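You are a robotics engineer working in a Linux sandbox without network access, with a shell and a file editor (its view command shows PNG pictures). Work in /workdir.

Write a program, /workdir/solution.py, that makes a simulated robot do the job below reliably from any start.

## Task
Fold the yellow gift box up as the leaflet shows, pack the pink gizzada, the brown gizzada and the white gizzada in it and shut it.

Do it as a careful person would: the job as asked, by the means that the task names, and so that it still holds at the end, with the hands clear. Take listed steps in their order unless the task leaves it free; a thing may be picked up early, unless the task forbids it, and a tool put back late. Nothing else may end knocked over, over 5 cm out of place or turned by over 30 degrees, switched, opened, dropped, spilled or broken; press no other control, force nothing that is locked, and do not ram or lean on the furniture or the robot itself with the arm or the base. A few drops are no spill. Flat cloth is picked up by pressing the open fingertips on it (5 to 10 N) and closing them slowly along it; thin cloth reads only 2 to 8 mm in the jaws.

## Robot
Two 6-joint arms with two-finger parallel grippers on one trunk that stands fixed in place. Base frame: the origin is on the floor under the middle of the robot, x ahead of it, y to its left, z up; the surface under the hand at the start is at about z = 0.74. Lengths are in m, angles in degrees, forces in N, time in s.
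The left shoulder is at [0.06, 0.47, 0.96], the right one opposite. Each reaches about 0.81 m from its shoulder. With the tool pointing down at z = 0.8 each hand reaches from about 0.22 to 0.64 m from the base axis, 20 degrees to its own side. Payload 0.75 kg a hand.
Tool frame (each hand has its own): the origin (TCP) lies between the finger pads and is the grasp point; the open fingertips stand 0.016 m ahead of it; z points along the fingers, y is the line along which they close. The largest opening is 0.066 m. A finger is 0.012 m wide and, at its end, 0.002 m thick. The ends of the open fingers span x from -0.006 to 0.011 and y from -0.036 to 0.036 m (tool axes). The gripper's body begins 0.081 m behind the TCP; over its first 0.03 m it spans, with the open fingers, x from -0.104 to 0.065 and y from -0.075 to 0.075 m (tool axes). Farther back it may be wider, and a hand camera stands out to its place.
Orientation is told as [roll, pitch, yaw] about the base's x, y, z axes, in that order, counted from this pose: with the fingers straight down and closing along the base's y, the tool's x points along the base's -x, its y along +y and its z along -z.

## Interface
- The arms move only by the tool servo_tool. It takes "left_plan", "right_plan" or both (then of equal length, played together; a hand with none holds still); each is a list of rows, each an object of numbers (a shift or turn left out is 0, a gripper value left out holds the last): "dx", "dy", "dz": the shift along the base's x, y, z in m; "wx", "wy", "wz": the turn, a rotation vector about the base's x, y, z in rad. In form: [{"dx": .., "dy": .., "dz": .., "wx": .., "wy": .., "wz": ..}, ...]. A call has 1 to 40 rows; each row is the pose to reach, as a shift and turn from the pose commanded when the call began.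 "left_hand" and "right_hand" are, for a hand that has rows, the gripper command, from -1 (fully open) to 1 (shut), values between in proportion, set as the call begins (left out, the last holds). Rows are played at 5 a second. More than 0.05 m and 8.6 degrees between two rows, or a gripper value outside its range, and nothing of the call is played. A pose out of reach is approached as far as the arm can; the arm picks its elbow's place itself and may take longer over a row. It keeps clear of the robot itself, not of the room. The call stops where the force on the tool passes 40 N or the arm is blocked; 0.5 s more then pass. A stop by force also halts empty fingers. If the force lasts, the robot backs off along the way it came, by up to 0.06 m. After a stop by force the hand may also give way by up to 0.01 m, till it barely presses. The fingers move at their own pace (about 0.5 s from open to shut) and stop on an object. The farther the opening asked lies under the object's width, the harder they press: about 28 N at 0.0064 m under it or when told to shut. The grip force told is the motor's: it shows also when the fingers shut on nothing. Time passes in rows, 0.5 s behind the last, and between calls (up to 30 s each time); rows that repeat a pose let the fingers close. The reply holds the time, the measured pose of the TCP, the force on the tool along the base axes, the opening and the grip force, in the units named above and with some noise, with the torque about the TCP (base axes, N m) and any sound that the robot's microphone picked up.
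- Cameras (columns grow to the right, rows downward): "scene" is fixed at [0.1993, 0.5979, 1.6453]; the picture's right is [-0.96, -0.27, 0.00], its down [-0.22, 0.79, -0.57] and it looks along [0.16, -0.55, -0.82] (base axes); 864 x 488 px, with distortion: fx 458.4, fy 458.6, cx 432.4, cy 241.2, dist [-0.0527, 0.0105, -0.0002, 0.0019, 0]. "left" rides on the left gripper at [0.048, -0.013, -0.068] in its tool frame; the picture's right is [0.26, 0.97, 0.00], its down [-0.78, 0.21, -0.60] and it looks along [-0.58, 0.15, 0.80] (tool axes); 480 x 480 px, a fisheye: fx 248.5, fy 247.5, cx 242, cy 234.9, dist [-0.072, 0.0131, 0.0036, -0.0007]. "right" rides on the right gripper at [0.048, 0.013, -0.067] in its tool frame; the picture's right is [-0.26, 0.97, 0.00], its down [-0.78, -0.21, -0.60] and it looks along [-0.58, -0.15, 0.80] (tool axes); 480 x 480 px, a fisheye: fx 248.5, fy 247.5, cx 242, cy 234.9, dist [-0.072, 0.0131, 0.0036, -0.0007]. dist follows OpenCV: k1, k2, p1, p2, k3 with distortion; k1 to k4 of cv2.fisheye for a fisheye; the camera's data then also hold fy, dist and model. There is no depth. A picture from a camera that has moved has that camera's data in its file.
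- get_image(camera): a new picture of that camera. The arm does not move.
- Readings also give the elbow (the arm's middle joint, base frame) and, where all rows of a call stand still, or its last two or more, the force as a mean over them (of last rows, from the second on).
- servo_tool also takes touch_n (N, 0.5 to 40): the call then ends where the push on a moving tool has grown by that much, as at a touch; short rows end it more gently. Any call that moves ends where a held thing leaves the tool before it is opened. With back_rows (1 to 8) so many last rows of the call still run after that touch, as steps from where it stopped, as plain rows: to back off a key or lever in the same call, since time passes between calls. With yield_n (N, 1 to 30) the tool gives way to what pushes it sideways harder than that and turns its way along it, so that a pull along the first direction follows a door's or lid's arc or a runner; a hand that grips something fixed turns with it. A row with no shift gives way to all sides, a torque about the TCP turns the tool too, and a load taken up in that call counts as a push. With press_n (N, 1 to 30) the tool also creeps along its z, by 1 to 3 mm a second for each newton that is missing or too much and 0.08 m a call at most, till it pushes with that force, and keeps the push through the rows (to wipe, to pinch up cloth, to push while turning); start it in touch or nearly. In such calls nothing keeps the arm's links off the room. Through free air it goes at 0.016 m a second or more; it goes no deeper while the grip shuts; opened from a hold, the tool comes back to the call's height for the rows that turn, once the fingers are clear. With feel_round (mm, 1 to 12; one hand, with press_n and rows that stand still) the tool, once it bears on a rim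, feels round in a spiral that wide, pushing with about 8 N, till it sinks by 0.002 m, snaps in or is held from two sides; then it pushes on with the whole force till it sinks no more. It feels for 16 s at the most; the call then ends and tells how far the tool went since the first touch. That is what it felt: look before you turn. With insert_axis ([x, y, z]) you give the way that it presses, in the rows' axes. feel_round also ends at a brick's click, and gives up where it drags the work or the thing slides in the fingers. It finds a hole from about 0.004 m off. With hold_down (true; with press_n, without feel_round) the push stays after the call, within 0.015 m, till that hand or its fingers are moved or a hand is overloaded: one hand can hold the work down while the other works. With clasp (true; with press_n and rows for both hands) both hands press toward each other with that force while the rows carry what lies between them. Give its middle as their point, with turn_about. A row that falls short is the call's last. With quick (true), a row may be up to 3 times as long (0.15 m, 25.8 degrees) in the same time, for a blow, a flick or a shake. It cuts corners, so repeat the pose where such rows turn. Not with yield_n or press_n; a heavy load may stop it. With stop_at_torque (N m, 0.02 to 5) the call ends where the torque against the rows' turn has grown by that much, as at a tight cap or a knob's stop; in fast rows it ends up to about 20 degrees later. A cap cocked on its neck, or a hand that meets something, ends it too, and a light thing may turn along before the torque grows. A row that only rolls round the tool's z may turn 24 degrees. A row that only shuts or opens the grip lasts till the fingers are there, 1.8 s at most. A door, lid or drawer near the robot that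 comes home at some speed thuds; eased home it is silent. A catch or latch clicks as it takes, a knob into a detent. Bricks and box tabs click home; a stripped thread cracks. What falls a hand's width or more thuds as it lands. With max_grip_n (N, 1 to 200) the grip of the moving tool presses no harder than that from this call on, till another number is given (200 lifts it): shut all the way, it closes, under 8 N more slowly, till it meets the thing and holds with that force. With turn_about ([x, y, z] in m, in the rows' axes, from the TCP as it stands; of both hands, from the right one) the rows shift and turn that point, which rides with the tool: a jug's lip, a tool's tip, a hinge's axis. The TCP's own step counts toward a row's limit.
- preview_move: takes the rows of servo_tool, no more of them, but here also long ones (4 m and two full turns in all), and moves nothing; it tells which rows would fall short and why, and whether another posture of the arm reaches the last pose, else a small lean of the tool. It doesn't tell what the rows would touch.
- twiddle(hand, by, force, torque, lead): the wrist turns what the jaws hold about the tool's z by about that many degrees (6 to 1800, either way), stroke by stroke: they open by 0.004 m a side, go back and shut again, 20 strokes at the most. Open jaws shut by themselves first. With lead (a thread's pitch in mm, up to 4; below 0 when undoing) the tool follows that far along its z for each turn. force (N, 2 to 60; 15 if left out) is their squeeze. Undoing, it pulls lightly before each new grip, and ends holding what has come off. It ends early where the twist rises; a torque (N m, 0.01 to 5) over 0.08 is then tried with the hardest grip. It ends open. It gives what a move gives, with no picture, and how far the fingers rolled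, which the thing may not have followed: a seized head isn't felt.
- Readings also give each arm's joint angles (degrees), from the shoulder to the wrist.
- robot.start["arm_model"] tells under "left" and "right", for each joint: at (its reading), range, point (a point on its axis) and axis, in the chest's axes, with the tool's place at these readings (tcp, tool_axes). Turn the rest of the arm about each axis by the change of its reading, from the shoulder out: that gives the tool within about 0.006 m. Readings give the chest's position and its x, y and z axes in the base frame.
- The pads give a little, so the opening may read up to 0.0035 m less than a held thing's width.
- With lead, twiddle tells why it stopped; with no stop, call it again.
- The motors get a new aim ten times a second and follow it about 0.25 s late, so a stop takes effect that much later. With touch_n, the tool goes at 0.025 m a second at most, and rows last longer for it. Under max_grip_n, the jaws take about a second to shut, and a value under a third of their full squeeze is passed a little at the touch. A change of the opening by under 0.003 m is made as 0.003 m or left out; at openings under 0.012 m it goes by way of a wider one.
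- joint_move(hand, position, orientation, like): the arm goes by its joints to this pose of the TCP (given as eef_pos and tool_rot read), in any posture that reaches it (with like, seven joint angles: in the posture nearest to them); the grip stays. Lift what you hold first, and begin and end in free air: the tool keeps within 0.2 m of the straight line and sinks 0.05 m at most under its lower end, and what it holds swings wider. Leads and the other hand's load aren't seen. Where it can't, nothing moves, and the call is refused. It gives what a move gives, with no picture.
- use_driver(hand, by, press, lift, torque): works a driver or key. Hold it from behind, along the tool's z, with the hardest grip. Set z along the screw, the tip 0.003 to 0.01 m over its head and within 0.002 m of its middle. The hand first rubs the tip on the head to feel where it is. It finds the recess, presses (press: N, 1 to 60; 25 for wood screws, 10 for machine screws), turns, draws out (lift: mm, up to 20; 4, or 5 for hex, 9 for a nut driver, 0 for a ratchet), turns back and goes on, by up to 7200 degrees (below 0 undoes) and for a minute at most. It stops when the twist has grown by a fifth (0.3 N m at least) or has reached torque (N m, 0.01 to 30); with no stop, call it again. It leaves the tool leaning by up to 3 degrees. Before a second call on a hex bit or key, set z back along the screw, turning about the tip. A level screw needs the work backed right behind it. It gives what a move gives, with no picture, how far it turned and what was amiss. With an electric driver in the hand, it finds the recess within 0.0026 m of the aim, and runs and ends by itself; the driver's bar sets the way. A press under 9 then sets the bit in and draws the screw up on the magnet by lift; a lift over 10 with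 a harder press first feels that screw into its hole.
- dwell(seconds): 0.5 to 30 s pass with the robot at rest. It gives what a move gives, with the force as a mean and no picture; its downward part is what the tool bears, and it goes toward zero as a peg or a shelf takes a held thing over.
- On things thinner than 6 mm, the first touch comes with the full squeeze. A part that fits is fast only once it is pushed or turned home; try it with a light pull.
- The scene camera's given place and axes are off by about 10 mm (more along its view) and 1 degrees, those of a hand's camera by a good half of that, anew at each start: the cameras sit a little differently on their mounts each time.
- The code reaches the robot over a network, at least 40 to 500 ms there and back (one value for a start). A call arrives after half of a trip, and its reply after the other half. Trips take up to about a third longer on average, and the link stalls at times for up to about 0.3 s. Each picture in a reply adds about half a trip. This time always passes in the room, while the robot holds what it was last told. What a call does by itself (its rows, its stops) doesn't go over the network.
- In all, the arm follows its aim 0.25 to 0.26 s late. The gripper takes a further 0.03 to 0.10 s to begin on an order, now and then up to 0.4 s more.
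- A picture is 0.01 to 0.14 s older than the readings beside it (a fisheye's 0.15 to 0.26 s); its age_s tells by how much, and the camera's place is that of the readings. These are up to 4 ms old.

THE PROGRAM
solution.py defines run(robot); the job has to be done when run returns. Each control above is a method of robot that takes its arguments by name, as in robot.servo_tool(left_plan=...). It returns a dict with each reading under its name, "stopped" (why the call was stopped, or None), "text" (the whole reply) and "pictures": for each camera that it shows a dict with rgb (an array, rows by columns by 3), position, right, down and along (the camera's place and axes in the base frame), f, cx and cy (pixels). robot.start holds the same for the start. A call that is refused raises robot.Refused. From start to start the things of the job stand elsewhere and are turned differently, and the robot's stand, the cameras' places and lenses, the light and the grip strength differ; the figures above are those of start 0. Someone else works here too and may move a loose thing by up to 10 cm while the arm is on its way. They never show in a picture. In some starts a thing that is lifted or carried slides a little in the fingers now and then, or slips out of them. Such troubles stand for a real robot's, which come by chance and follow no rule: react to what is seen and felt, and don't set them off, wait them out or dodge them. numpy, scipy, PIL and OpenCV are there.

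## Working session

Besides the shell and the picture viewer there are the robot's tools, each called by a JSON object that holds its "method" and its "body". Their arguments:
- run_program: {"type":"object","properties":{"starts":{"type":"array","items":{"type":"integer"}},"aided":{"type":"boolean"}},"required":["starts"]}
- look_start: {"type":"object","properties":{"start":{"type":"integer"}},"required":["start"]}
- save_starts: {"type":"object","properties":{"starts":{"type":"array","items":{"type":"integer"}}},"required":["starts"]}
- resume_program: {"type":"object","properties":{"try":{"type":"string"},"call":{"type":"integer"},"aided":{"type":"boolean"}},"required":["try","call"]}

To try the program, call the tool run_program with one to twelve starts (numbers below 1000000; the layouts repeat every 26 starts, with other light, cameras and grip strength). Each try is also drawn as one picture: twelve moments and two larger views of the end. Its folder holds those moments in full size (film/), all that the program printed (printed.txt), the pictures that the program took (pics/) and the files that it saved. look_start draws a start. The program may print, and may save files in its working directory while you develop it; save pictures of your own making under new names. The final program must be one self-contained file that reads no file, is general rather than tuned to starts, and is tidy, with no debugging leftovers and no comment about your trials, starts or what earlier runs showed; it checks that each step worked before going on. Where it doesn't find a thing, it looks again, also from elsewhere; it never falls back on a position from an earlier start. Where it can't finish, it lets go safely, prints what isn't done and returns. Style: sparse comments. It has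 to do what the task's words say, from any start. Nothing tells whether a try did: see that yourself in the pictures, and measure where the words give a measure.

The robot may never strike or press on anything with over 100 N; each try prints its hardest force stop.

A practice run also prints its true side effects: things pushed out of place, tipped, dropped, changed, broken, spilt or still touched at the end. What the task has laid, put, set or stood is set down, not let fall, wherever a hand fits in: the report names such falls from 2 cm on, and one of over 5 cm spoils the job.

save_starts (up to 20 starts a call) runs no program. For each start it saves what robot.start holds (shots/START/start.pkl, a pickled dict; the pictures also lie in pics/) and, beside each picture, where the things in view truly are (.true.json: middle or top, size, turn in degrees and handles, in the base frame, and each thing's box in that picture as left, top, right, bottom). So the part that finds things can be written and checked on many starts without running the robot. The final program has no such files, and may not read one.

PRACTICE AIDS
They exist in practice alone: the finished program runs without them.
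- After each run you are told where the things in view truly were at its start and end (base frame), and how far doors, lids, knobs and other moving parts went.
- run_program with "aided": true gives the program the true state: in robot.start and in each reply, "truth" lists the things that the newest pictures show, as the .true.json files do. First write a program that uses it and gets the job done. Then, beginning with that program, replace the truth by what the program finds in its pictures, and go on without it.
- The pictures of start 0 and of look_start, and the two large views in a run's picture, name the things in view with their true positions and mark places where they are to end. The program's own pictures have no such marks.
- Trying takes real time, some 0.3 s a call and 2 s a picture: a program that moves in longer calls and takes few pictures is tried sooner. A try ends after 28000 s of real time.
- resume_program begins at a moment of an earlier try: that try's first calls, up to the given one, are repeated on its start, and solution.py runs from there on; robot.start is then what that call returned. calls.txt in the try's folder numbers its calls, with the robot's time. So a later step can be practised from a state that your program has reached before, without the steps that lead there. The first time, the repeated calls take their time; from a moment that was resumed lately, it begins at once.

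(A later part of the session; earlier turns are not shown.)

```bash
cd /workdir && cat blank.py ops.py
```

```text
from core import *

# ---------------------------------------------------------------- the box (x along it, y toward the lid)

CARD = 3.
WALL_Y, SIDE_X, EAR_X, WING_X, WALL, LID, TOP, INNER = 51.6, 108.2, 105., 97., 48., 99.5, 6.9, 46.


def mirrored(half):
    return half + [(-x, y) for x, y in half[::-1]]


# panel: (the panel that carries it, a point of its crease, the crease's axis and sense, outline on the flat blank)
PANELS = {
    'floor': (None, (0, 0), 0, 1, mirrored([(108.2, -51.6), (108.2, 51.6)])),
    'F': ('floor', (0, -51.6), 0, -1, mirrored([(105, -99.6), (105, -51.6)])),
    'B': ('floor', (0, 51.6), 0, 1, mirrored([(105, 51.6), (105, 99.6)])),
    'L': ('B', (0, 99.6), 0, 1, mirrored([(97, 99.6), (97, 199.1)])),
    'T': ('L', (0, 199.1), 0, 1, mirrored([(92.4, 199.1), (92.4, 222), (86, 236), (73, 241.5)])),
}
for side, sign in (('l', LEFT), ('r', RIGHT)):
    for part, carrier, crease, shape in (
            ('fe', 'F', 105, [(105, -97.5), (128, -97.5), (151, -83), (151, -57), (147, -52.5), (105, -52.5)]),
            ('be', 'B', 105, [(105, 52.5), (147, 52.5), (151, 57), (151, 83), (128, 97.5), (105, 97.5)]),
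            ('w', 'L', 97, [(97, 101), (112, 107), (126, 125), (137, 153), (137, 178), (97, 194)]),
            ('o', 'floor', 108.2, [(108.2, -51.6), (156.3, -51.6), (156.3, 51.6), (108.2, 51.6)]),
            ('t', side + 'o', 156.3, [(156.3, -48.5), (163.2, -48.5), (163.2, 48.5), (156.3, 48.5)]),
            ('i', side + 't', 163.2, [(163.2, -48.5), (209, -46), (209, 46), (163.2, 48.5)])):
        PANELS[side + part] = (carrier, (sign * crease, 0), 1, -sign, [(sign * x, y) for x, y in shape[::sign]])
HINGES = list(PANELS)[1:]


def folded(angle):
    """For each panel, the turn and shift that take it from the flat blank to its place."""
    poses = {'floor': (np.eye(3), ZERO)}
    for name in HINGES:
        carrier, point, axis, sense, _ = PANELS[name]
        (R, t), turn, point = poses[carrier], about(axis, sense * angle[name]), vec(*point, CARD / 2)
        poses[name] = R @ turn, t + R @ (point - turn @ point)
    return poses


class Box:
    def __init__(self):
        self.place, self.angle = vec(0, 0, 0), dict.fromkeys(HINGES, 0.)

    @property
    def yaw(self):
        return self.place[2]

    def world(self, p):
        return p @ about(2, self.yaw).T + vec(*self.place[:2], TABLE)

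    def local(self, p):
        return (p - vec(*self.place[:2], TABLE)) @ about(2, self.yaw)

    def point(self, panel, p, **angles):
        R, t = folded({**self.angle, **angles})[panel]
        return R @ p + t

    def way(self, k, p, facing=0, tilt=0, lean=0, finger=0, force=ZERO, corner=True):
        """A way in the box's frame, told for the right hand and mirrored for the left.

        facing: bearing of the camera's side of the hand; tilt: slope of the closing line; lean: turn about that line.
        p and force belong to the lowest corner of a fingertip that lies finger mm along the closing line."""
        R = about(2, facing) @ about(0, tilt) @ about(1, lean) @ np.diag([1., -1, -1])
        arm = R @ vec(np.clip(lean, -6, 6) * corner, finger, 0)
        M = about(2, self.yaw) @ np.diag([k, 1., 1])
        force = M @ force
        return Way(self.world((p - arm) * vec(k, 1, 1)), M @ R @ np.diag([1., k, 1]), force, np.cross(M @ arm, force))

    def grasp(self, k, panel, x, y, bearing, back=0, force=ZERO, **angles):
        """A way with the pads on both faces of a panel; x, y and the bearing of the wrist are told on the flat blank."""
        turn, shift = folded({**self.angle, **angles})[panel]
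        R = turn @ about(2, bearing) @ np.array([[0, 0, -1.], [1, 0, 0], [0, -1, 0]])
        p = turn @ vec(x, y, CARD / 2) + shift - back * R[:, 2]
        M = about(2, self.yaw) @ np.diag([k, 1., 1])
        return Way(self.world(p * vec(k, 1, 1)), M @ R @ np.diag([1., k, 1]), M @ force)
from blank import *

SWEEP = (29, 13), (20, 25), (6, 31), (-10, 31), (-22, 27)


class Job(Rig):
    def __init__(self, robot):
        super().__init__(robot)
        self.box = Box()

    def note(self, tag=''):
        pass

    def raise_hands(self, hands, by, opening=None):
        ways = {k: self.arm[k].target() for k in hands}
        self.move({k: [Way(w.p, w.R), Way(w.p + (0, 0, by), w.R)] for k, w in ways.items()}, opening=opening)

    def pin(self, k, x, y, force, tilt, lean, facing=0, over=30):
        way = lambda z, f=0: self.box.way(k, (x, y, z), facing, tilt, lean, force=(0, 0, -f))
        self.travel({k: way(30)}, over, opening=0)
        self.move({k: [way(12), way(CARD), way(CARD, force)]}, speed=40, rest=1)

    def pry(self, hands, x, y, facing, lean, grip, end=-28):
        """Bends up a flat flap: one fingertip holds the blank down at x, y while the other lifts the flap's edge."""
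        level = dict.fromkeys(hands, .8)

        def ways(z, tilt, width=66, press=0):
            return {k: self.box.way(k, (x, y, z), facing, level[k] + tilt, lean, -width / 2, (0, 0, -press)) for k in hands}

        def arc(tilts, press=12):
            return {k: [ways(2, t, np.interp(t, (-30, 0), (55, 59)), press)[k] for t in tilts] for k in hands}

        self.travel(ways(14, 4), 50, opening=66)
        self.move({k: [ways(5, 4)[k], ways(5, 4, press=7)[k]] for k in hands}, speed=25, rest=2)
        table = {k: self.arm[k].fingertip(1)[2] for k in hands}
        for _ in range(3):
            self.move(ways(2, 0, press=12), rest=2)
            hover = {k: self.arm[k].fingertip(1)[2] - table[k] for k in hands}
            for k in hands:
                level[k] += (hover[k] + .35) / 1.15 if hover[k] > .3 else -1
            print('   hover', {k: round(h, 1) for k, h in hover.items()}, level)
            if min(hover.values()) > .3:
                break
            level.update({k: level[k] - (h + .35) / 1.15 for k, h in hover.items() if h > .3})
        self.move(ways(2, 0, press=12))
        self.move(ways(2, 0, 59, 12), opening=44, grip=grip, rest=5)
        self.note('grip')
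        self.move(arc((-1, -2.5)), turn=4)
        self.move(arc(np.linspace(-4, end, 5)), turn=18)
        self.note('lift')
        held = min(self.arm[k].width for k in hands) > 48
        if held:
            self.wait(4)
        self.move(arc((-20, -12), 8), turn=25)
        self.move(ways(35, 0), opening=66, speed=60)
        self.note('free')
        return held

    def lift_front(self):
        return self.pry(NAME, 78, -39, 0, 22, 13)

    def bear_down(self, k, most=26):
        """Presses harder till the fingertips are down at their way."""
        for _ in range(3):
            way = self.arm[k].target()
            short = self.arm[k].pose().p[2] - way.p[2]
            print('   short', round(short, 1), way.force.round())
            if short < .8 or way.force[2] <= -most:
                break
            self.move({k: way._replace(force=vec(*way.force[:2], max(way.force[2] - 2 * short, -most)))}, rest=2)

    def fold_front(self):
        def way(a, r, deep=0, force=ZERO):
            p = (24, -WALL_Y - r * cos(a) - CARD / 2 * sin(a), CARD / 2 * (1 - cos(a)) + r * sin(a) - deep)
            return self.box.way(RIGHT, p, 0, 3, 40, 33, force)
        start = self.box.angle['F']
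        deep = min(WALL * sin(start) - 2, 9)
        self.travel({RIGHT: way(0, 55, -20)}, 0)
        self.pin(LEFT, 6, 12, 22, 0, 40)
        self.move({RIGHT: [way(0, 55, -2), way(start, WALL, deep)]}, speed=40)
        up = [way(a, WALL, deep, (0, np.interp(a, (30, 90), (8, 6)), 4 * cos(a))) for a in np.linspace(start, 90, 8)]
        over = [way(a, WALL - deep, 0, np.interp(a, (130, 153), (7, 14)) * vec(0, .7 * sin(a), cos(a))) for a in np.linspace(100, 153, 6)]
        self.move({LEFT: self.arm[LEFT].target()._replace(force=self.box.way(LEFT, ZERO, force=(0, -3, -22)).force)})
        self.move({RIGHT: up + over}, speed=40)
        self.note('down')
        self.wait(6)
        self.note('dwell')
        self.move({RIGHT: [way(a, WALL - deep) for a in (150, 130, 110, 90, 70)] + [way(70, 80)]}, speed=50)
        self.raise_hands([LEFT], 60)
        self.park([RIGHT])
        self.box.angle['F'] = 86
        self.note('free')

    def park(self, hands, over=90):
        self.travel({k: self.box.way(k, (190, -45, 100), 0, 0, 15) for k in hands}, over)

    def hold(self, k, lift=0, tip=0, press=0, up=0):
        """The way of a hand that has the front wall between its pads; tip leans the wall outward."""
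        return self.box.way(k, (42, -WALL_Y - (14 + up) * sin(tip), (14 + up) * cos(tip) + CARD / 2 + lift), 0, tip, self.lean, force=(0, 0, -press))

    def clamp(self, k, x, y, lean=32):
        """Takes the front wall, slides the box to x, y, square to the robot, and holds it down."""
        tip, self.lean = np.clip(90 - self.box.angle['F'], -5, 6), lean
        self.travel({k: self.hold(k, 0, tip, up=46)}, 70, opening=44)
        self.move({k: self.hold(k, 0, tip)}, speed=60)
        self.jaws([k], 0, grip=25, rest=4)
        self.note('clamped')
        self.box.place = vec(x, y, -90)
        self.move({k: [self.hold(k, 0, tip), self.hold(k, press=10)]}, speed=40, turn=15, rest=2)
        self.note('placed')

    def unclamp(self, k):
        self.move({k: self.hold(k)}, speed=40)
        self.jaws([k], 36)
        self.move({k: self.hold(k, up=55)})

    def fold_back(self):
        box = self.box

        def scoop(x, z, width=30):
            return box.way(RIGHT, (x, 163, z), 90, 50, 0, width / 2)

        def carry(a, press=0, bend=1):
            wing, bearing = np.interp(a, (10, 40, 70, 110, 148), (38, 22, 8, 0, -12)), np.interp(a, (10, 70), (0, 25))
            force = 3.2 * bend * vec(0, -sin(a), cos(a)) - press * vec(0, cos(a), sin(a))
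            return box.grasp(RIGHT, 'rw', 116, 163, bearing, force=force, B=a, L=6 * bend * min(a / 30, 1), rw=wing)

        def push(a, z=-1, press=0):
            return box.way(LEFT, box.point('B', (0, WALL_Y + 40, z), B=a), 0, 0, 20, force=(0, 0, -press))
        tip = min(90 - box.angle['F'], 3)
        self.travel({RIGHT: scoop(185, 14, 66)}, 50, opening=66)
        self.move({LEFT: self.hold(LEFT, 25, tip + 10)}, rest=2)
        self.note('hoisted')
        self.move({RIGHT: [scoop(170, 4, 66), scoop(120, 4, 66)]}, speed=50)
        self.note('under')
        self.unclamp(LEFT)
        self.pin(LEFT, 0, 6, 18, 22, 10, over=70)
        self.note('pinned')
        self.move({RIGHT: scoop(124, 14)}, opening=30, speed=30)
        self.move({RIGHT: carry(8, bend=0)}, opening=0, grip=25, speed=30, rest=3)
        self.note('grip')
        self.move({RIGHT: [carry(a) for a in np.linspace(20, 86, 6)] + [carry(86, 14)]}, speed=60)
        self.note('up')
        self.move({LEFT: [box.way(LEFT, p, 0, 22, 10) for p in ((0, 6, CARD), (0, -5, 70), (200, -30, 90))]})
        self.note('unpinned')
        self.move({RIGHT: [carry(a, np.interp(a, (90, 130), (14, 5))) for a in np.linspace(95, 138, 5)]}, speed=60)
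        self.note('over')
        self.travel({LEFT: push(138, -30)}, 130)
        self.move({LEFT: [push(138, -3), push(146, press=8), push(156, press=14)]}, speed=25)
        self.move({RIGHT: carry(148, bend=0)})
        self.note('pushed')
        self.bear_down(LEFT, 30)
        self.note('down')
        self.wait(8)
        self.note('dwell')
        self.move({LEFT: [push(145), push(138, -20)]}, speed=40)
        self.park([LEFT], 130)
        self.move({RIGHT: [carry(a, bend=0) for a in (130, 110, 90)]}, speed=60)
        self.jaws([RIGHT], 30)
        w = self.arm[RIGHT].target()
        self.move({RIGHT: Way(w.p - 50 * w.R[:, 2], w.R)})
        self.park([RIGHT])
        box.angle.update(B=90, rw=5)
        self.note('free')

    def fold_ear(self, k, side):
        """Sweeps an ear round with one finger and pinches it flat against its wall."""
        def way(u, v, width=0):
            return self.box.way(k, (EAR_X + u, side * (WALL_Y - v), 26), 0, 0, 56, side * width / 2, corner=False)
        self.travel({k: way(70, -52)}, 0, opening=0)
        self.move({k: [way(46 * cos(a) - 16, 46 * sin(a) - 12) for a in (-60, -40, -20, 0)]}, speed=70)
        self.note('swept')
        self.move({k: [way(u, v, 50) for u, v in ((29, 13), (20, 25), (6, 31), (-10, 31), (-22, 27))]}, opening=50, speed=45)
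        self.note('round')
        self.jaws([k], 0, grip=20, rest=15)
        self.note('pinched')
        self.jaws([k], 56)
        self.note('open')
        self.move({k: way(75, 2)}, speed=80)
        self.box.angle[NAME[k][0] + ('be' if side > 0 else 'fe')] = 97
        self.note('free')

    def fold_ears(self, k):
        self.travel({k: self.box.way(k, (215, -60, 75), 0, 0, 45)}, 0)
        for side in (-1, 1):
            self.fold_ear(k, side)
        self.park([k])

    def raise_side(self, k):
        box = self.box

        def hand(p, force=ZERO):
            return box.way(k, p, 90, 18, -9, 33, force, corner=False)

        def lift(a, more=0):
            bend = np.clip(a / 3, 0, 5) + more / 2
            edge = box.point('ri', (211, -5, 0), ro=a, rt=bend, ri=bend)
            total = a + 2 * bend
            slope, deep = max(total, 72), np.interp(total, (45, 85), (14, 15))
            along, normal = vec(cos(total), 0, sin(total)), vec(-sin(total), 0, cos(total))
            force = 1.5 * normal - np.interp(total, (40, 65), (4, 0)) * along
            return hand(edge - deep * vec(cos(slope), 0, sin(slope)), force)

        self.travel({k: hand((232, -5, 12))}, 40, opening=66)
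        self.move({-k: self.hold(-k, 20, 4)}, rest=2)
        self.note('hoisted')
        self.move({k: [hand((225, -5, 2)), hand((206, -5, 2), (-3, 0, 0))]}, speed=30)
        self.note('under')
        self.move({-k: [self.hold(-k), self.hold(-k, press=12)], k: [lift(8), lift(10)]}, speed=20)
        self.note('lowered')
        for a in ((15, 22), (30, 45), (60, 75, 90)):
            self.move({k: [lift(x) for x in a]}, speed=40)
            self.note(f'lift {a[-1]:.0f}')
        self.move({k: [lift(90, more) for more in (15, 30, 45)]}, speed=50)
        self.note('over')
        self.move({k: [hand(p) for p in ((110, -5, 95), (165, -5, 85), (190, -5, 100))]})
        box.angle.update({NAME[k][0] + part: a for part, a in zip('oti', (45, 10, 10))})
        self.note('free')

    def roll_side(self, k):
        box = self.box
        outer, top, inner = (box.angle[NAME[k][0] + part] for part in 'oti')

        def hand(p, tilt=15, width=48, force=ZERO):
            return box.way(k, p, 90, tilt, -9, -width / 2, force, corner=False)

        def face(a, z=-1):
            return box.point('ri', (197, -5, z), ro=a, rt=top, ri=inner)

        def roll(total):
            rt = np.interp(total, (90, 140, 200, 245, 270), (0, 36, 90, 90, 72))
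            p = box.point('ri', (np.interp(total, (205, 240), (197, 203)), -5, -1), ro=90, rt=rt, ri=total - 90 - rt)
            tilt = np.interp(total, (140, 160, 185, 215, 240), (15, 22, 20, 0, -15))
            width = min((110 - p[0]) * cos(tilt) - ((51 if tilt < 0 else p[2]) - p[2]) * sin(tilt), 48) if total > 170 else 48
            return hand(p, tilt, width, 4.5 * vec(-max(sin(total), 0), 0, cos(total))), width

        start = face(outer, -18)
        self.move({k: [hand(vec(start[0] + 5, -5, 110)), hand(start)]}, opening=48)
        self.move({k: [hand(face(a)) for a in np.linspace(outer, 90, 4)] + [roll(a)[0] for a in (140, 160, 170)]}, speed=50)
        self.note('upright')
        for total in (185, 200, 215, 226, 236, 245, 252, 260, 270):
            way, width = roll(total)
            try:
                self.move({k: way}, opening=width, speed=60, grip=200)
            except Slipped:
                self.move({k: way}, opening=width, speed=60)
            self.note(f'roll {total}')
        self.jaws([k], 0, grip=9, rest=5)
        self.note('squeeze')
        def pinch(z, tilt, press=0):
            return box.way(k, (105, -5, z), 90, tilt, -9, force=(0, 0, -press), corner=False)
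        self.move({k: pinch(17, -3)}, rest=2, turn=15)
        self.note('level')
        clicks = self.clicks
        for z, f in ((16, 10), (13, 18), (10, 24), (7, 28)):
            self.move({k: pinch(z, -3, f)}, rest=3)
            self.note('down')
            if self.clicks > clicks: break
        self.move({k: pinch(12, -3)})
        self.jaws([k], 44)
        self.note('open')
        self.raise_hands([k], 65)
        box.angle.update({NAME[k][0] + part: 90 for part in 'oti'})
        self.note('free')

    def fold_tuck(self, k, end=138):
        """One hand holds the lid by its side, the other rolls the flap over by its edge."""
        box = self.box

        def way(flap, force=0, up=0):
            p = box.point('T', (30, np.interp(flap, (45, 95), (241.5, 237)), 0), T=flap) + (0, 0, up + max(flap - 90, 0) / 10)
            slant = np.interp(flap, (0, 10, 30, 80, 140), (0, 7, 2, -5, -42))
            return box.way(k, p, 90, 20, 0, force=force * vec(0, -sin(slant), -cos(slant)), corner=False)

        def steady(x, force=ZERO):
            p = box.point('L', (x, WALL_Y + WALL + 60 + (x - 80) * .27, CARD / 2))
            return box.way(-k, p, 0, 0, 75, force=force, corner=False)
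        flap = box.angle['T']
        self.travel({-k: steady(165)}, 0, opening=44)
        self.move({-k: steady(80)}, speed=80)
        self.jaws([-k], 0, grip=200, rest=4)
        self.note('steadied')
        self.travel({k: way(flap, 0, 18)}, 215, opening=0)
        self.move({k: [way(flap), way(flap, 12)]}, speed=30, rest=1)
        self.note('on')
        for a in (8, 16, 30, 50, 70, 95, 115, end, end):
            box.angle['T'] = a
            back = np.interp(a, (8, 30, 90, 135), (4, 3.5, 3, -3))
            self.move({k: way(a, np.interp(a, (16, 30, 60), (13, 9, 6.5))), -k: steady(80, vec(0, back, -3))},
                      speed=25, firm=NAME if a > 120 else ())
            self.note(f'tuck {a}')
        self.wait(5)
        self.note('dwell')
        self.move({k: [way(a, force) for a, force in ((120, 4), (100, 2), (80, 0))] + [way(80, 0, 30)], -k: steady(80)}, speed=50)
        box.angle['T'] = 80
        self.jaws([-k], 30)
        self.move({-k: steady(170)}, speed=80)
        self.note('free')

    def ridge(self, k, x, ahead=0, up=0, force=ZERO, **angles):
        """A way with the shut fingertips on the crease between the lid and the tuck flap."""
        p = self.box.point('L', (x, WALL_Y + WALL + LID, CARD / 2), **angles) + (0, -ahead, up + CARD / 2)
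        return self.box.way(k, p, 90, 20, -5, force=force, corner=False)

    def fold_wing(self, k):
        box = self.box

        def way(u, v, width=0, force=0):
            a = np.degrees(np.arctan2(max(v, 0), u))
            p = box.point('L', (WING_X + u, WALL_Y + WALL + 48, CARD / 2 + v))
            return box.way(k, p, 0, 0, 70, width / 2, force * vec(-sin(a), -cos(a), 0), corner=False)
        self.travel({-k: self.ridge(-k, -30, 3, 20)}, 170, opening=0)
        self.move({-k: [self.ridge(-k, -30, 3), self.ridge(-k, -30, 3, 0, (0, 0, -16))]}, speed=30, rest=1)
        self.note('pinned')
        self.travel({k: way(80, -28)}, 0, opening=0)
        self.move({k: [way(26, -28), way(26, -12)]}, speed=70)
        self.note('behind')
        for u, v in SWEEP:
            self.move({k: way(.85 * u, .88 * v, 50, 2)}, opening=50, speed=45)
            self.note('sweep')
        self.move({k: way(-22, 27, 50)}, opening=0, grip=20, rest=5)
        self.note('pinched')
        self.wait(1.8)
        self.note('dwell')
        self.move({k: way(-22, 18)}, opening=66, grip=200, rest=2)
        self.note('open')
        self.move({k: way(80, 18)}, speed=80)
        box.angle[NAME[k][0] + 'w'] = 96
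        self.raise_hands([-k], 25)
        self.note('free')

    def shut(self, k):
        """One hand starts the lid by its crease, then steers the tuck flap behind the front wall as the other presses."""
        box = self.box

        def carry(a):
            return self.ridge(-k, 55, 0, 0, (0, -np.interp(a, (0, 30), (2, 0)), -np.interp(a, (0, 15, 45), (12, 9, 3))), L=a)

        def press(a, force=3, up=0):
            p = box.point('L', (5, WALL_Y + WALL + 60, 0), L=a) + (0, 0, up)
            return box.way(k, p, 30, 0, 40, force=force * vec(0, -.5, -1))

        def steer(a, flap, force=0, off=0):
            p = box.point('T', (0, WALL_Y + WALL + LID + np.interp(a, (58, 70), (31, 20)), -1), L=a, T=flap)
            return box.way(-k, p + off * vec(1, -.2, .7), -65, 10, 56, force=(0, force, 0), corner=False)
        self.travel({-k: self.ridge(-k, 55, 0, 20)}, 170, opening=0)
        self.move({-k: [self.ridge(-k, 55), self.ridge(-k, 55, 0, 0, (0, 0, -12))]}, speed=30, rest=1)
        self.note('on')
        self.move({-k: [carry(a) for a in (8, 15, 30, 46)]}, speed=40)
        box.angle['L'] = 46
        self.note('lid 46')
        self.travel({k: press(46, 0, 25)}, 130, opening=0)
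        self.move({k: [press(46, 0), press(48, 2.5)]}, speed=30, rest=1)
        self.note('pressed')
        self.move({-k: self.ridge(-k, 100, 25, 30, L=46)})
        self.note('handed')
        self.travel({-k: steer(48, 68, 0, 40)}, 0)
        self.move({-k: steer(48, 68)}, speed=60)
        self.note('before')
        for a, flap, force in ((48, 95, 2), (50, 110, 3.5), (55, 111, 3.5), (60, 111, 3.5), (65, 110, 4), (70, 109, 5), (73, 108, 5)):
            box.angle['L'] = a
            self.move({k: press(a), -k: steer(a, flap, force)}, speed=25, firm=NAME)
            self.note(f'lid {a}')
        self.move({-k: [steer(73, 85), steer(73, 85, 0, 60)]})
        self.note('alone')
        self.park([-k], 0)
        for a, force in ((80, 6), (86, 8), (91, 10), (91, 16)):
            box.angle['L'] = a
            self.move({k: press(a, force)}, speed=30, rest=1)
            self.note(f'lid {a}')
        self.wait(6)
        self.note('press')
        self.move({k: [press(90, 0), press(90, 0, 20)]}, speed=30)
        self.note('lifted')
        self.raise_hands([k], 60)
        self.note('free')
```

```bash
cd /workdir && cat dev.py geo.py solution.py d.sh p.sh mont.py cam.py
```

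```text
import pickle,traceback,sys
from ops import *
np.set_printoptions(precision=1,suppress=True,linewidth=200)
SHORT={'front wall':'F','back wall':'B','lid':'L','tuck flap':'T'}
for s in ('left','right'):
    for a,b in (('front ear','fe'),('back ear','be'),('outer wall','o'),('wall top','t'),('inner wall','i'),('lid wing','w')): SHORT[s+' '+a]=s[0]+b
class Spy:
    def __init__(s,robot,n=0): s.r=robot;s.n=n;s.start=robot.start;s.truth=robot.start.get('truth');s.Refused=robot.Refused;s.pics=[]
    def __getattr__(s,name):
        def f(**kw):
            r=getattr(s.r,name)(**kw);s.n+=1;s.truth=r.get('truth',s.truth)
            extra=[l for l in r['text'].split('\n') if not l.startswith(('t:','left_','right_','chest','left joints','right joints','stop'))]
            if name!='get_image' and (extra or r['stopped']): print('  !!',r['stopped'],str(extra)[:300])
            return r
        return f
REF={'F':((0,-75.5),(0,-51.6)),'B':((0,75.6),(0,51.6)),'L':((0,149.5),(0,99.6)),'T':((0,219.9),(0,199.1))}
for s_,k_ in (('l',-1),('r',1)):
    for n_,c_,p_ in (('fe',(127,-74.1),(105,-76.2)),('be',(127,74.1),(105,76.2)),('w',(114,150.6),(97,148)),('o',(132.5,0),(108.2,0)),('t',(159.8,0),(156.3,0)),('i',(186.3,0),(163.2,0))):
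        REF[s_+n_]=((k_*c_[0],c_[1]),(k_*p_[0],p_[1]))
def true_state(t):
    t=t['things'] if isinstance(t,dict) else t
    T={x['name']:x for x in t};b=T['yellow gift box']
    S={SHORT[n[16:]]:x for n,x in T.items() if 'now' in x};A={n:x['now'] for n,x in S.items()}
    miss=set()
    for n in S:
        while (n:=PANELS[n][0])!='floor':
            if n not in A: miss.add(n)
    miss=sorted(miss)
    def f(x):
        F=folded({**dict.fromkeys(HINGES,0),**A,**dict(zip(miss,x[6:]))});R=about(2,x[2])@exp_rot([x[4],x[5],0]);o=vec(x[0],x[1],740+x[3])
        r=[R@(0,0,1.5)+o-1000*vec(*b['centre']),[x[2]-b['yaw']],.3*x[4:6]/(1+10*b['tilt'])*5,x[6:]*.001]
        for n,v in S.items():
            for key,p in zip(('centre','pivot'),REF[n]): r.append(R@(F[n][0]@vec(*p,1.5)+F[n][1])+o-1000*vec(*v[key]))
        return np.concatenate(r)
    x=least_squares(f,np.r_[1000*vec(*b['centre'][:2]),b['yaw'],0,0,0,np.full(len(miss),45.)]).x
    A.update(zip(miss,x[6:]))
    return x[:3],A,b['tilt'],{n.split()[0]:vec(*x['centre'])*1000 for n,x in T.items() if n.endswith('gizzada')}
def fmt(A): return ' '.join(f'{n}={A[n]:.0f}' for n in sorted(A) if abs(A[n])>.5 or abs(OLD.get(n,0))>1)
CAL22={LEFT:np.r_[.42,.72,-.65,-1.31,3.47,-1.52,11.36,1.67,2.73+1,np.zeros(6)],RIGHT:np.r_[-1.79,.03,0,5.33,-2.35,.62,-8.16,-4.31,.7+1,np.zeros(6)]}
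SEEN={};OLD={}
class Dev(Job):
    verbose=True;last=''
    def note(s,tag=''):
        o=f'{s.robot.n} {tag}'
        if s.verbose:
          for k,a in s.arm.items():
            sig=(tuple(a.goal),round(a.width/3))
            if SEEN.get(k)==sig: continue
            SEEN[k]=sig
            p=s.box.local(a.pose().p);e=p-s.box.local(a.target().p)
            o+=f' | {NAME[k][0]} {p.round().astype(int)} e{e.round().astype(int)} w{a.width:.0f} g{s.reply[NAME[k]+"_finger_force"]:.0f}'
        if s.robot.truth:
            x,A,tilt,_=true_state(s.robot.truth);d=s.box.local(np.r_[x[:2],TABLE])[:2]
            o+=f' | box d{d} {wrap(x[2]-s.box.yaw):.1f} {"tilt %s "%tilt if tilt else ""}{fmt({n:v for n,v in A.items() if abs(v-OLD.get(n,0))>1.2 or not tag})}';OLD.update({n:v for n,v in A.items() if abs(v-OLD.get(n,0))>1.2})
        print(o,flush=True)
    def play(s,rows,options):
        import geo
        c={}
        if s.verbose:
          n=max(map(len,rows.values()));W=s._ways[:] if 0 else None
          for i in sorted(set(list(range(0,n,1 if s.free else 2))+[n-1])):
            h={}
            for k,a in s.arm.items():
                w=a.width if NAME[k]+'_hand' not in options else 33*(1-options[NAME[k]+'_hand'])
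                h[k]=(s._aimed[k][min(i,len(s._aimed[k])-1)] if k in rows and s._aimed[k] else a.target(),w)
            for key,v in geo.clear(s.box,h,leaf=635-s.box.place[0]).items(): c[key]=min(v,c.get(key,1e9))
          c={k:v for k,v in c.items() if s.free and v<4 and not k.endswith('floor') or not ('.f' in k.split('/')[0] and '.' not in k.split('/')[1] and k.split('/')[1] not in('table','leaflet'))}
          t=geo.worst(c,s.margin)
          if t and t!=Dev.last: print('   ~',s.robot.n+1,t)
          Dev.last=t
        for k in rows: del s._aimed[k][:len(rows[k])]
        s.send(rows,options)
    def send(s,rows,options): Job.play(s,rows,options)
    margin=8;free=False
    def travel(s,*a,**kw):
        s.free=True
        try: super().travel(*a,**kw)
        finally: del s.free
    def move(s,*a,**kw):
        s._aimed={k:[] for k in NAME}
        for k,arm in s.arm.items(): arm.aim=(lambda k,arm:lambda w:(s._aimed[k].append(w),Arm.aim(arm,w))[1])(k,arm)
        try: super().move(*a,**kw)
        except Slipped: raise
        except Trouble:
            for k,p in a[0].items():
                for w in (p if isinstance(p,list) else [p]): print('    q',NAME[k],s.arm[k].solve(w).round())
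            raise
        finally:
            for arm in s.arm.values(): del arm.aim
    def shot(s,c='scene'): return s.robot.get_image(camera=c)
class Truthy(Dev):
    def track(s,*a,**kw):
        x,A,_,G=true_state(s.robot.truth);s.box.place=x;s.box.angle.update(A);s.cakes=G
def drive(robot,stages,resume=None,cls=Truthy):
    if robot is None: return dry(stages,resume)
    spy=Spy(robot,resume[1] if resume else 0);job=cls(spy);hist={}
    try:
        if resume:
            hist=pickle.load(open(f'/workdir/runs/{resume[0]}/hist.pkl','rb'));hist={n:v for n,v in hist.items() if n<=resume[1]}
            job.__dict__.update(pickle.loads(hist[resume[1]]))
        else:
            job.synchronise()
            if cls is Truthy:
                for k in NAME: job.arm[k].errors=CAL22[k]
                job.track()
        for st in stages:
            eval(st,dict(globals(),j=job)) if isinstance(st,str) else st(job)
            hist[spy.n]=pickle.dumps({k:v for k,v in job.__dict__.items() if k!='robot'})
            print('== done',st if isinstance(st,str) else st.__name__,'call',spy.n,'t',job.reply['t'])
    except Exception: print(traceback.format_exc()[-900:]);job.note('exc')
    finally: pickle.dump(hist,open('hist.pkl','wb'));print('\n'*3+' '*3000)
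def tips(j,k):
    a=j.arm[k];p,R=a.pose()[:2]
    return [min((j.box.local(p+R@vec(x,s*k*a.width/2,0)) for x in(-6,6)),key=lambda v:v[2]) for s in(-1,1)]
class FakeRobot:
    n=0;truth=None
class Dry(Dev):
    def track(s,*a,**kw): pass
    def note(s,tag=''): pass
    def wait(s,t): pass
    def shot(s,c=0): pass
    def send(s,rows,options):
        s.robot.n+=1
        for k in rows:
            a=s.arm[k];a.q=a.goal;a.command=rows[k][-1]
            if NAME[k]+'_hand' in options: a.width=33*(1-options[NAME[k]+'_hand'])
def dry(stages,resume):
    job=Dry.__new__(Dry);job.robot=FakeRobot();job.robot.n=resume[1]
    job.__dict__.update(pickle.loads(pickle.load(open(f'/workdir/runs/{resume[0]}/hist.pkl','rb'))[resume[1]]))
    for st in stages:
        eval(st,dict(globals(),j=job)) if isinstance(st,str) else st(job)
        print('== dry',st if isinstance(st,str) else st.__name__,job.robot.n)
    return job
def need(ok): assert ok
from blank import *
from scipy.spatial import ConvexHull
from functools import lru_cache
np.set_printoptions(precision=1,suppress=True,linewidth=200)
def bx(x,y,z): return np.array([(a,b,c) for a in x for b in y for c in z],float)
class Part:
    def __init__(s,V):
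        h=ConvexHull(V);s.V=V[h.vertices];s.E=np.unique(h.equations.round(6),axis=0);s.T=V[h.simplices]
        e={tuple(sorted((t[i],t[i-1]))) for t in h.simplices for i in range(3)}
        s.P=np.concatenate([np.linspace(V[a],V[b],int(norm(V[a]-V[b])/6)+2) for a,b in e])
    def dist(s,P): return (P@s.E[:,:3].T+s.E[:,3]).max(1).min()
@lru_cache(None)
def parts(k,w):
    D={}
    for s,n in ((1,'f+'),(-1,'f-')):
        V=np.r_[bx((-6,6),(0,2),(0,)),bx((-20,20),(0,20),(-40,)),bx((-29,29),(2,26),(-60,)),bx((-29,29),(4,28),(-68,)),bx((-22,22),(5,28),(-97,))]
        V[:,1]=s*(V[:,1]+w/2);D[n]=Part(V)
    D['rail']=Part(bx((-32,23),(-75,75),(-97,-118)))
    D['body']=Part(np.r_[bx((-40,20),(-26,26),(-118,)),bx((-38,38),(-38,38),(-160,-235))])
    D['d405']=Part(np.array([(x,y,z) for y in(-23,23) for x,z in((-40,-147),(-76,-153),(-108,-135),(-100,-107),(-66,-125),(-40,-128))],float))
    D['cam']=Part(np.array([(x,k*12+y,z) for y in(-12,12) for x,z in((22,-104),(22,-98),(50,-84),(63,-96),(48,-111))],float))
    return D
def _pts(poly):
    poly=np.array(poly,float)
    e=np.concatenate([np.linspace(a,b,int(norm(a-b)/2)+2) for a,b in zip(poly,np.roll(poly,-1,0))])
    g=np.mgrid[poly[:,0].min():poly[:,0].max():3,poly[:,1].min():poly[:,1].max():3].reshape(2,-1).T
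    g=g[[cv2.pointPolygonTest(poly.astype(np.float32),tuple(p),False)>0 for p in g]]
    p=np.r_[e,g];return np.c_[p,np.full(len(p),1.5)]
PTS={n:_pts(v[4]) for n,v in PANELS.items()}
ARM={k:Arm.__new__(Arm) for k in NAME}
for k,a in ARM.items(): a.k=k;a.errors=np.zeros(15)
def mkbox(x=360,y=0,**A):
    b=Box();b.place=vec(x,y,-90)
    for n,v in A.items():
        for m in ([n] if n in HINGES else ['l'+n,'r'+n]): b.angle[m]=v
    return b
def forearm(k,way):
    q=ARM[k].solve(way);J=chain(k,q)[3];return np.linspace(J[3],J[2],12)
def clear(box,hands,leaf=270):
    """hands: {k:(way,width)} -> {label: clearance}"""
    F=folded(box.angle);W={n:box.world(PTS[n]@F[n][0].T+F[n][1]) for n in PTS};out={}
    for k,(way,w) in hands.items():
        h=NAME[k][0].upper();D=parts(k,round(w))
        for n,P in W.items():
            Q=(P-way.p)@way.R
            for m,part in D.items():
                lo,hi=part.V.min(0)-30,part.V.max(0)+30;q=Q[((Q>lo)&(Q<hi)).all(1)]
                if len(q): out[f'{h}.{m}/{n}']=part.dist(q)-1.5
        for m,part in D.items():
            V=part.V@way.R.T+way.p
            if m[0]!='f': out[f'{h}.{m}/table']=V[:,2].min()-TABLE
            else: out[f'{h}.{m}/table']=V[part.V[:,2]<-30][:,2].min()-TABLE+15
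            out[f'{h}.{m}/stand']=np.maximum(V[:,0]-185,V[:,2]-880).min()+10
            out[f'{h}.{m}/leaflet']=(box.place[0]+leaf+.3*(V[:,2]-TABLE)-V[:,0]).min()
        q=ARM[k].solve(way);m=np.minimum(q-LIMITS[0],LIMITS[1]-q);out[f'{h}.joint{m.argmin()+1}']=m.min()*2
    if len(hands)==2:
        for k in NAME:
            (a,wa),(b,wb)=hands[k],hands[-k]
            for m,p in parts(k,round(wa)).items():
                Q=(p.P@a.R.T+a.p-b.p)@b.R
                for n,o in parts(-k,round(wb)).items():
                    key=f'L.{m}/R.{n}' if k==LEFT else f'L.{n}/R.{m}';out[key]=min(out.get(key,1e9),o.dist(Q))
            for n,o in parts(-k,round(wb)).items(): out[f'{NAME[k][0].upper()}.arm/{n}']=o.dist((forearm(k,a)-b.p)@b.R)-30
    return out
def worst(c,lim=12,skip=(),n=8): return ' '.join(f'{k}={v:.0f}' for k,v in sorted(c.items(),key=lambda x:x[1]) if v<lim and not any(s in k for s in skip))[:n*22]
def low(c,skip=()): return min(v for k,v in c.items() if not any(s in k for s in skip))
def render(box,hands,az=20,el=25,size=420,scale=1.,centre=(0,0,80)):
    V=about(0,el-90)@about(2,-az);T=[];F=folded(box.angle)
    for n,v in PANELS.items():
        p=np.c_[v[4],np.full(len(v[4]),1.5)]@F[n][0].T+F[n][1];c=p.mean(0)
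        T+=[(np.array([c,a,b]),(40,200,240),(1,2)) for a,b in zip(p,np.roll(p,-1,0))]
    for k,(way,w) in hands.items():
        for part in parts(k,round(w)).values(): T+=[(box.local(t@way.R.T+way.p),(200,140,110) if k==LEFT else (120,130,200),None) for t in part.T]
    im=np.full((size,size,3),255,np.uint8);Z=np.full((size,size),-1e9);yy,xx=np.mgrid[:size,:size]
    for t,col,e in T:
        u=(t-centre)@V.T*scale*[1,-1,1]+[size/2,size/2,0];n=np.cross(u[1]-u[0],u[2]-u[0])
        if abs(n[2])<1e-6: continue
        m=np.zeros((size,size),np.uint8);cv2.fillConvexPoly(m,np.int32(u[:,:2]*8),1,8,3);m=m>0
        z=np.clip(u[0,2]-(n[0]*(xx[m]-u[0,0])+n[1]*(yy[m]-u[0,1]))/n[2],u[:,2].min(),u[:,2].max());ok=z>Z[m];n/=norm(n)
        i=(yy[m][ok],xx[m][ok]);Z[i]=z[ok];im[i]=np.array(col)*(.5+.5*abs(n@[.3,-.5,.81]))
    return im
def show(frames,views=((0,5),(90,5),(25,40)),**kw):
    cv2.imwrite('m.png',np.vstack([np.hstack([render(b,h,*v,**kw) for v in views]) for b,h in frames]))
from scipy.optimize import minimize
def optimise(f,x0,step,n=250,tries=1):
    """f(x)->dict of clearances"""
    def cost(x):
        v=np.array(list(f(x).values()));return np.log(np.exp(-np.minimum(v,60)/3).sum())*3
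    x0=np.array(x0,float);step=np.broadcast_to(step,x0.shape)
    for _ in range(tries): x0=minimize(cost,x0,method='Nelder-Mead',options=dict(maxfev=n,initial_simplex=np.r_[[x0],x0+np.diag(step)])).x
    print(x0.round(),worst(f(x0),25,n=7));return x0
def merge(cs):
    c={}
    for d in cs:
        for k,v in d.items(): c[k]=min(v,c.get(k,1e9))
    return c
import sys; sys.path.insert(0,'/workdir')
from dev import *
def run(robot): drive(robot,['j.park([LEFT]),j.fold_tuck(RIGHT),j.track(),need(j.box.angle["T"]>60)','j.fold_wing(LEFT),j.park([RIGHT],175),j.track()','j.park([LEFT],0),j.fold_wing(RIGHT),j.track()','j.park([RIGHT],0),j.shut(RIGHT),j.park([RIGHT]),j.wait(5),j.note(),j.wait(25),j.note()'],resume=('056_start22',182))
cd /workdir; python3 -c "import solution; solution.run(None)" 2>&1 | tail -${1:-40}
#!/bin/bash
d=$(ls -d runs/${1}* | tail -1); grep -v '^\s*$' $d/printed.txt | cut -c1-${2:-260}
import cv2,numpy as np,glob,sys
# mont.py run pattern[,pattern] [cols] [width] [crop x0,y0,x1,y1]
d=glob.glob(f'runs/{sys.argv[1]}*')[0]
f=[]
for p in sys.argv[2].split(','): f+=sorted(glob.glob(f'{d}/pics/*{p}*.png')) if not p.startswith('f') else sorted(glob.glob(f'{d}/film/{p[1:]}*.png'))
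cols=int(sys.argv[3]) if len(sys.argv)>3 else 3
W=int(sys.argv[4]) if len(sys.argv)>4 else 500
ims=[]
for x in f:
    i=cv2.imread(x)
    if len(sys.argv)>5 and i.shape[1]>480:
        a=list(map(int,sys.argv[5].split(',')));i=i[a[1]:a[3],a[0]:a[2]]
    i=cv2.resize(i,(W,int(W*i.shape[0]/i.shape[1])),interpolation=cv2.INTER_CUBIC if W>i.shape[1] else cv2.INTER_AREA)
    cv2.putText(i,x.split('/')[-1][:-4],(5,18),0,.55,(0,255,0),2);ims.append(i)
rows=[]
for k in range(0,len(ims),cols):
    r=ims[k:k+cols];h=max(i.shape[0] for i in r);o=np.zeros((h,W*cols,3),np.uint8)
    for j,i in enumerate(r): o[:i.shape[0],j*W:(j+1)*W]=i
    rows.append(o)
cv2.imwrite('m.png',np.vstack(rows))
import numpy as np, cv2, json
def load(p):
    c=json.load(open(p+'.json'))
    c={k:(np.array(v) if isinstance(v,list) else v) for k,v in c.items()}
    c['rgb']=cv2.imread(p+'.png')[:,:,::-1].copy()
    return c
def project(c,P):
    P=np.asarray(P,float)
    d=P-c['position']
    x,y,z=d@c['right'],d@c['down'],d@c['along']
    k=c['dist']
    if c['model']=='fisheye':
        r=np.hypot(x,y)+1e-12; t=np.arctan2(r,z); t2=t*t
        s=t*(1+t2*(k[0]+t2*(k[1]+t2*(k[2]+t2*k[3]))))/r
        u,v=x*s,y*s
    else:
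        x,y=x/z,y/z; r2=x*x+y*y; s=1+r2*(k[0]+r2*(k[1]+r2*k[4]))
        u=x*s+2*k[2]*x*y+k[3]*(r2+2*x*x); v=y*s+k[2]*(r2+2*y*y)+2*k[3]*x*y
    return np.stack([u*c['f']+c['cx'],v*c['fy']+c['cy']],-1)
def truth(i):
    T={}
    for c in ('scene','left','right'):
        for t in json.load(open(f'shots/{i}/pics/000_{c}.true.json'))['things']: T[t['name']]=t
    return T
```

```bash
cd /workdir && cat vis.py && ls runs | tail -20 && ls runs/058*/ runs/058*/film runs/058*/pics | head -60 && cat /tmp/lay.py; cat old/an3.py
```

```text
from kin import *
import cv2
from scipy.optimize import least_squares
from cam import project
TH=2.6
HALF=[(9,-99.6),(105,-99.6),(105,-97.5),(128,-97.5),(151,-83),(151,-57),(147,-52.5),(156,-51.6),(156,-48.5),(163,-48.5),(209,-46),(209,-10),(209,10),(209,46),(163,48.5),(156,48.5),(156,51.6),(147,52.5),(151,57),(151,83),(128,97.5),(105,97.5),(100,101),(112,107),(126,125),(137,153),(137,178),(99,193),(97,199),(92.4,199),(92.4,222),(86,236),(73,241.5)]
OUT=np.array(HALF+[(-x,y) for x,y in HALF[::-1]],float)
def yellow(rgb):
    f=rgb.astype(np.float32);return (f[...,1]-f[...,2])-.6*np.abs(f[...,0]-f[...,1]-.15*f[...,0])
def sample(img,uv):
    sh=uv.shape[:-1];uv=uv.reshape(-1,1,2).astype(np.float32)
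    o=np.concatenate([cv2.remap(img,uv[i:i+30000],None,cv2.INTER_LINEAR) for i in range(0,len(uv),30000)])
    return o.reshape(sh+img.shape[2:])
def moved(c,x):
    R=rv(x[3:]);return dict(c,position=c['position']+x[:3],right=R@c['right'],down=R@c['down'],along=R@c['along'])
def outline(step=4):
    P=[];N=[];I=[]
    for k,(a,b) in enumerate(zip(OUT,np.roll(OUT,-1,0))):
        L=np.linalg.norm(b-a)
        if L<12 or (abs(a[0])==abs(b[0]) and abs(a[0])==9) or abs(a[1])==10==abs(b[1]): continue
        for t in np.arange(3,L-2,step): P.append(a+(b-a)*t/L);N.append(np.array([b[1]-a[1],a[0]-b[0]])/L);I.append(k)
    return np.array(P),np.array(N),np.array(I)
def fitcam(c,bc,yaw,ranges=(30,20,12,6,4,3)):
    P,N,I=outline();Rb=rz(yaw)
    W=np.c_[P,np.full(len(P),TH)]/1000@Rb.T+bc;WN=np.c_[N,0*N[:,0]]@Rb.T
    Y=cv2.GaussianBlur(yellow(c['rgb']),(0,0),.7);V=c['rgb'].astype(np.float32)
    x=np.zeros(6)
    for rg in ranges:
        cc=moved(c,x);uv=project(cc,W);t=project(cc,W+np.cross([0,0,1],WN)*.001)-uv;n=np.c_[t[:,1],-t[:,0]];n/=np.linalg.norm(n,axis=1)[:,None]
        n*=np.sign(((project(cc,W+WN*.001)-uv)*n).sum(1))[:,None]
        s=np.arange(-rg-4,rg+4.01,.5);S=uv[:,None]+n[:,None]*s[None,:,None]
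        y=sample(Y,S);gr=y[:,:-4]-y[:,4:];k=np.argmax(gr[:,6:-6],1)+8;r=np.arange(len(k))
        out=sample(V,S[r,np.minimum(k+7,len(s)-1)])
        good=(y[r,k-5]>50)&(gr[r,k-2]>20)&(y[r,k+6]<.6*y[r,k-5])&(out[:,0]>100)&(np.hypot(*(uv-[c['cx'],c['cy']]).T)<(245 if c['model']=='fisheye' else 1e9))&(uv>2).all(1)&(uv[:,0]<Y.shape[1]-3)&(uv[:,1]<Y.shape[0]-3)
        a,b,d=gr[r,k-3],gr[r,k-2],gr[r,k-1];off=s[k]+.5*np.clip(.5*(a-d)/(a-2*b+d-1e-6),-1,1)
        tg=uv+n*off[:,None]
        if good.sum()<30: return None
        f=lambda x:np.r_[((project(moved(c,x),W[good])-tg[good])*n[good]).sum(1),x*np.array([1/.01]*3+[1/.07]*3)*(1+rg/3)]
        sol=least_squares(f,x,loss='cauchy',f_scale=max(.6,rg/6),x_scale=[.01]*3+[.05]*3);x=sol.x
    e=sol.fun[:-6];J=sol.jac
    return dict(x=x,cam=moved(c,x),n=int((abs(e)<1.5).sum()),rms=np.sqrt(np.mean(np.minimum(e**2,2.25))),H=J.T@J,pts=tg[good],e=e,seg=I[good],P=P[good],N=N[good],nn=n[good])
def draw(c,bc,yaw,f=None):
    im=cv2.resize(c['rgb'][:,:,::-1],None,fx=2,fy=2,interpolation=cv2.INTER_CUBIC)
    P=np.concatenate([np.linspace(a,b,12) for a,b in zip(OUT,np.roll(OUT,-1,0))])
    W=np.c_[P,np.full(len(P),TH)]/1000@rz(yaw).T+bc
    for cc,col in ((c,(255,0,0)),)+(((f['cam'],(0,0,255)),) if f else ()):
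        cv2.polylines(im,[np.int32((project(cc,W)*2+.5)*8)],True,col,1,cv2.LINE_AA,3)
    return im
039_start22
040_start22
041_start22
042_start22
043_start22
044_start22
045_start22
046_start22
047_start22
048_start22
049_start22
050_start22
051_start22
052_start22
053_start22
054_start22
055_start22
056_start22
057_start22
058_start22
runs/058_start22/:
calls.txt
film
film.png
hist.pkl
printed.txt
solution.py

runs/058_start22/film:
00_368s.png
01_387s.png
02_387s.png
03_409s.png
04_433s.png
05_457s.png
06_457s.png
07_482s.png
08_507s.png
09_542s.png
10_542s.png
11_542s.png
import sys; sys.path.insert(0,'/workdir')
from geo import *
import cam,pickle
ims=[]
for i in range(26):
    T=cam.truth(i);im=np.full((280,330,3),255,np.uint8)
    px=lambda p:np.int32(np.c_[165-np.atleast_2d(p)[:,1]/4,260-np.atleast_2d(p)[:,0]/4])
    b=T['yellow gift box'];B=Box();B.place=vec(*np.array(b['centre'][:2])*1000,b['yaw'])
    for n,v in PANELS.items(): cv2.fillPoly(im,[px(B.world(np.c_[v[4],np.zeros(len(v[4]))]))],(40,200,240))
    o=f"{i:2d} box {B.place.round()} "
    for n,c in (('pink',(200,100,255)),('brown',(30,70,120)),('white',(150,150,150))):
        g=T.get(n+' gizzada')
        if g: p=np.array(g['centre'])*1000;cv2.circle(im,tuple(map(int,px(p)[0])),6,c,-1);o+=f'{n[0]}{p[:2].round()} '
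    l=T.get('gift box leaflet')
    if l:
        p=np.array(l['centre'])*1000;R=about(2,l['yaw']);sz=np.array(l['size'])*1000
        cv2.polylines(im,[px(np.array([(a*sz[0]/2,c*sz[1]/2,0) for a,c in((1,1),(1,-1),(-1,-1),(-1,1))])@R.T+p)],True,(0,0,0));o+=f"leaf {p.round()} {l['yaw']} {sz.round()}"
    cv2.line(im,(0,260-48),(330,260-48),(0,0,255));cv2.putText(im,str(i),(5,20),0,.6,(0,0,0),2)
    for y in(-470,470): cv2.circle(im,tuple(map(int,px((60,y))[0])),4,(0,0,0),-1)
    ims.append(im[30:]);cv2.putText(ims[-1],str(i),(5,20),0,.6,(0,0,0),2);print(o)
ims+=[np.zeros_like(ims[0])]*4
cv2.imwrite('m.png',np.vstack([np.hstack(ims[i:i+5]) for i in range(0,30,5)]))
from vis import *
import sys
np.set_printoptions(precision=2)
L=pickle.load(open(sys.argv[1],'rb'))
MASS=[(1,.8,(.02,0,.2)),(2,.32,(.1,0,0)),(3,.41,(.05,0,0)),(4,.12,(.04,0,0)),(5,.75,(.1,0,.01))]
def grav(h,q):
    p,R,J,P=fk(h,q);f=unit(P[3]-P[2])
    cm=[(1,.8,P[1]+.65*(P[2]-P[1])),(2,.32,P[2]+.1*f),(3,.41,P[2]+.25*f),(4,.12,P[3]+.04*R[:,2]),(5,.75,P[3]+.11*R[:,2]-.012*R[:,0])]
    return np.array([sum(np.cross(c-P[j],[0,0,-9.81*m])@J[3:,j] for k,m,c in cm if k>=j) for j in range(6)])
for h in H:
    S=[]
    for l in L:
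        if l['cam']!=h or not l['f'] or l['f']['n']<120: continue
        Rr=rot(l['r'][h+'_tool_rot']);pr=np.array(l['r'][h+'_eef_pos'])+Rr@TIP
        c=l['pic'];A=lambda c:np.column_stack([c['right'],c['down'],c['along']])
        S.append(dict(q=ik(h,pr,Rr),mp=Rr.T@(c['position']-pr),mR=Rr.T@A(c),p=l['f']['cam']['position'],R=A(l['f']['cam']),pr=pr,Rr=Rr,U=np.linalg.cholesky(l['f']['H']).T))
    for k,s in enumerate(S):
        s['g']=grav(h,s['q']);s['d']=np.sign(s['q']-S[k-1]['q'])
    mp=np.mean([s['mp'] for s in S],0);mR=Rot.from_matrix([s['mR'] for s in S]).mean().as_matrix()
    print(h,len(S),'mount',mp*1000,np.std([s['mp'] for s in S],0)*1000)
    def res(x,use,out=False):
        x=x*use;E=[];T=[]
        for s in S:
            q=s['q']+x[:6]+x[12:18]*s['g']*.1+x[18:24]*np.tanh(s['g']/.05)+x[24:30]*s['d']+x[36:42]*(s['q']-np.array([.9,.6,1.1,0,1.2,.5]))
            p,R,_,_=fk(h,q);Rb=rv(x[33:36]);p=Rb@(p-SH[h])+SH[h]+x[30:33];R=Rb@R
            E.append(np.r_[p+R@(mp+x[6:9])-s['p'],logr(R@rv(x[9:12])@mR@s['R'].T)]);T.append(p-s['pr'])
        E=np.array(E)
        if out: return E,np.array(T)
        return np.r_[(E/[.001,.001,.001,.005,.005,.005]).ravel(),x/np.r_[[.05]*6,[.006]*3,[.012]*3,[.2]*6,[.02]*12,[.01]*3,[.0001]*3,[.02]*6]]
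    for name,idx in (('off+base',[0,1,5]),):
        use=np.zeros((7,6));use[list(idx)]=1;use=use.ravel()
        x=least_squares(res,np.zeros(42),args=(use,),loss='soft_l1').x*use
        E,T=res(x,use,True)
        print(name,'rms',E[:,:3].std(0)*1000,np.degrees(E[:,3:].std(0)),'tip',T.mean(0)*1000,T.std(0)*1000)
        if 1:
            print('   off',np.degrees(x[:6]),'cam',x[6:9]*1000,np.degrees(x[9:12]),'sag',np.degrees(x[12:18]*.1),'\n   gs',np.degrees(x[18:24]),'dir',np.degrees(x[24:30]),'base',x[30:33]*1000,np.degrees(x[33:36]),'gain',x[36:42]*100)ls: cannot access 'runs/058*/pics': No such file or directory
```

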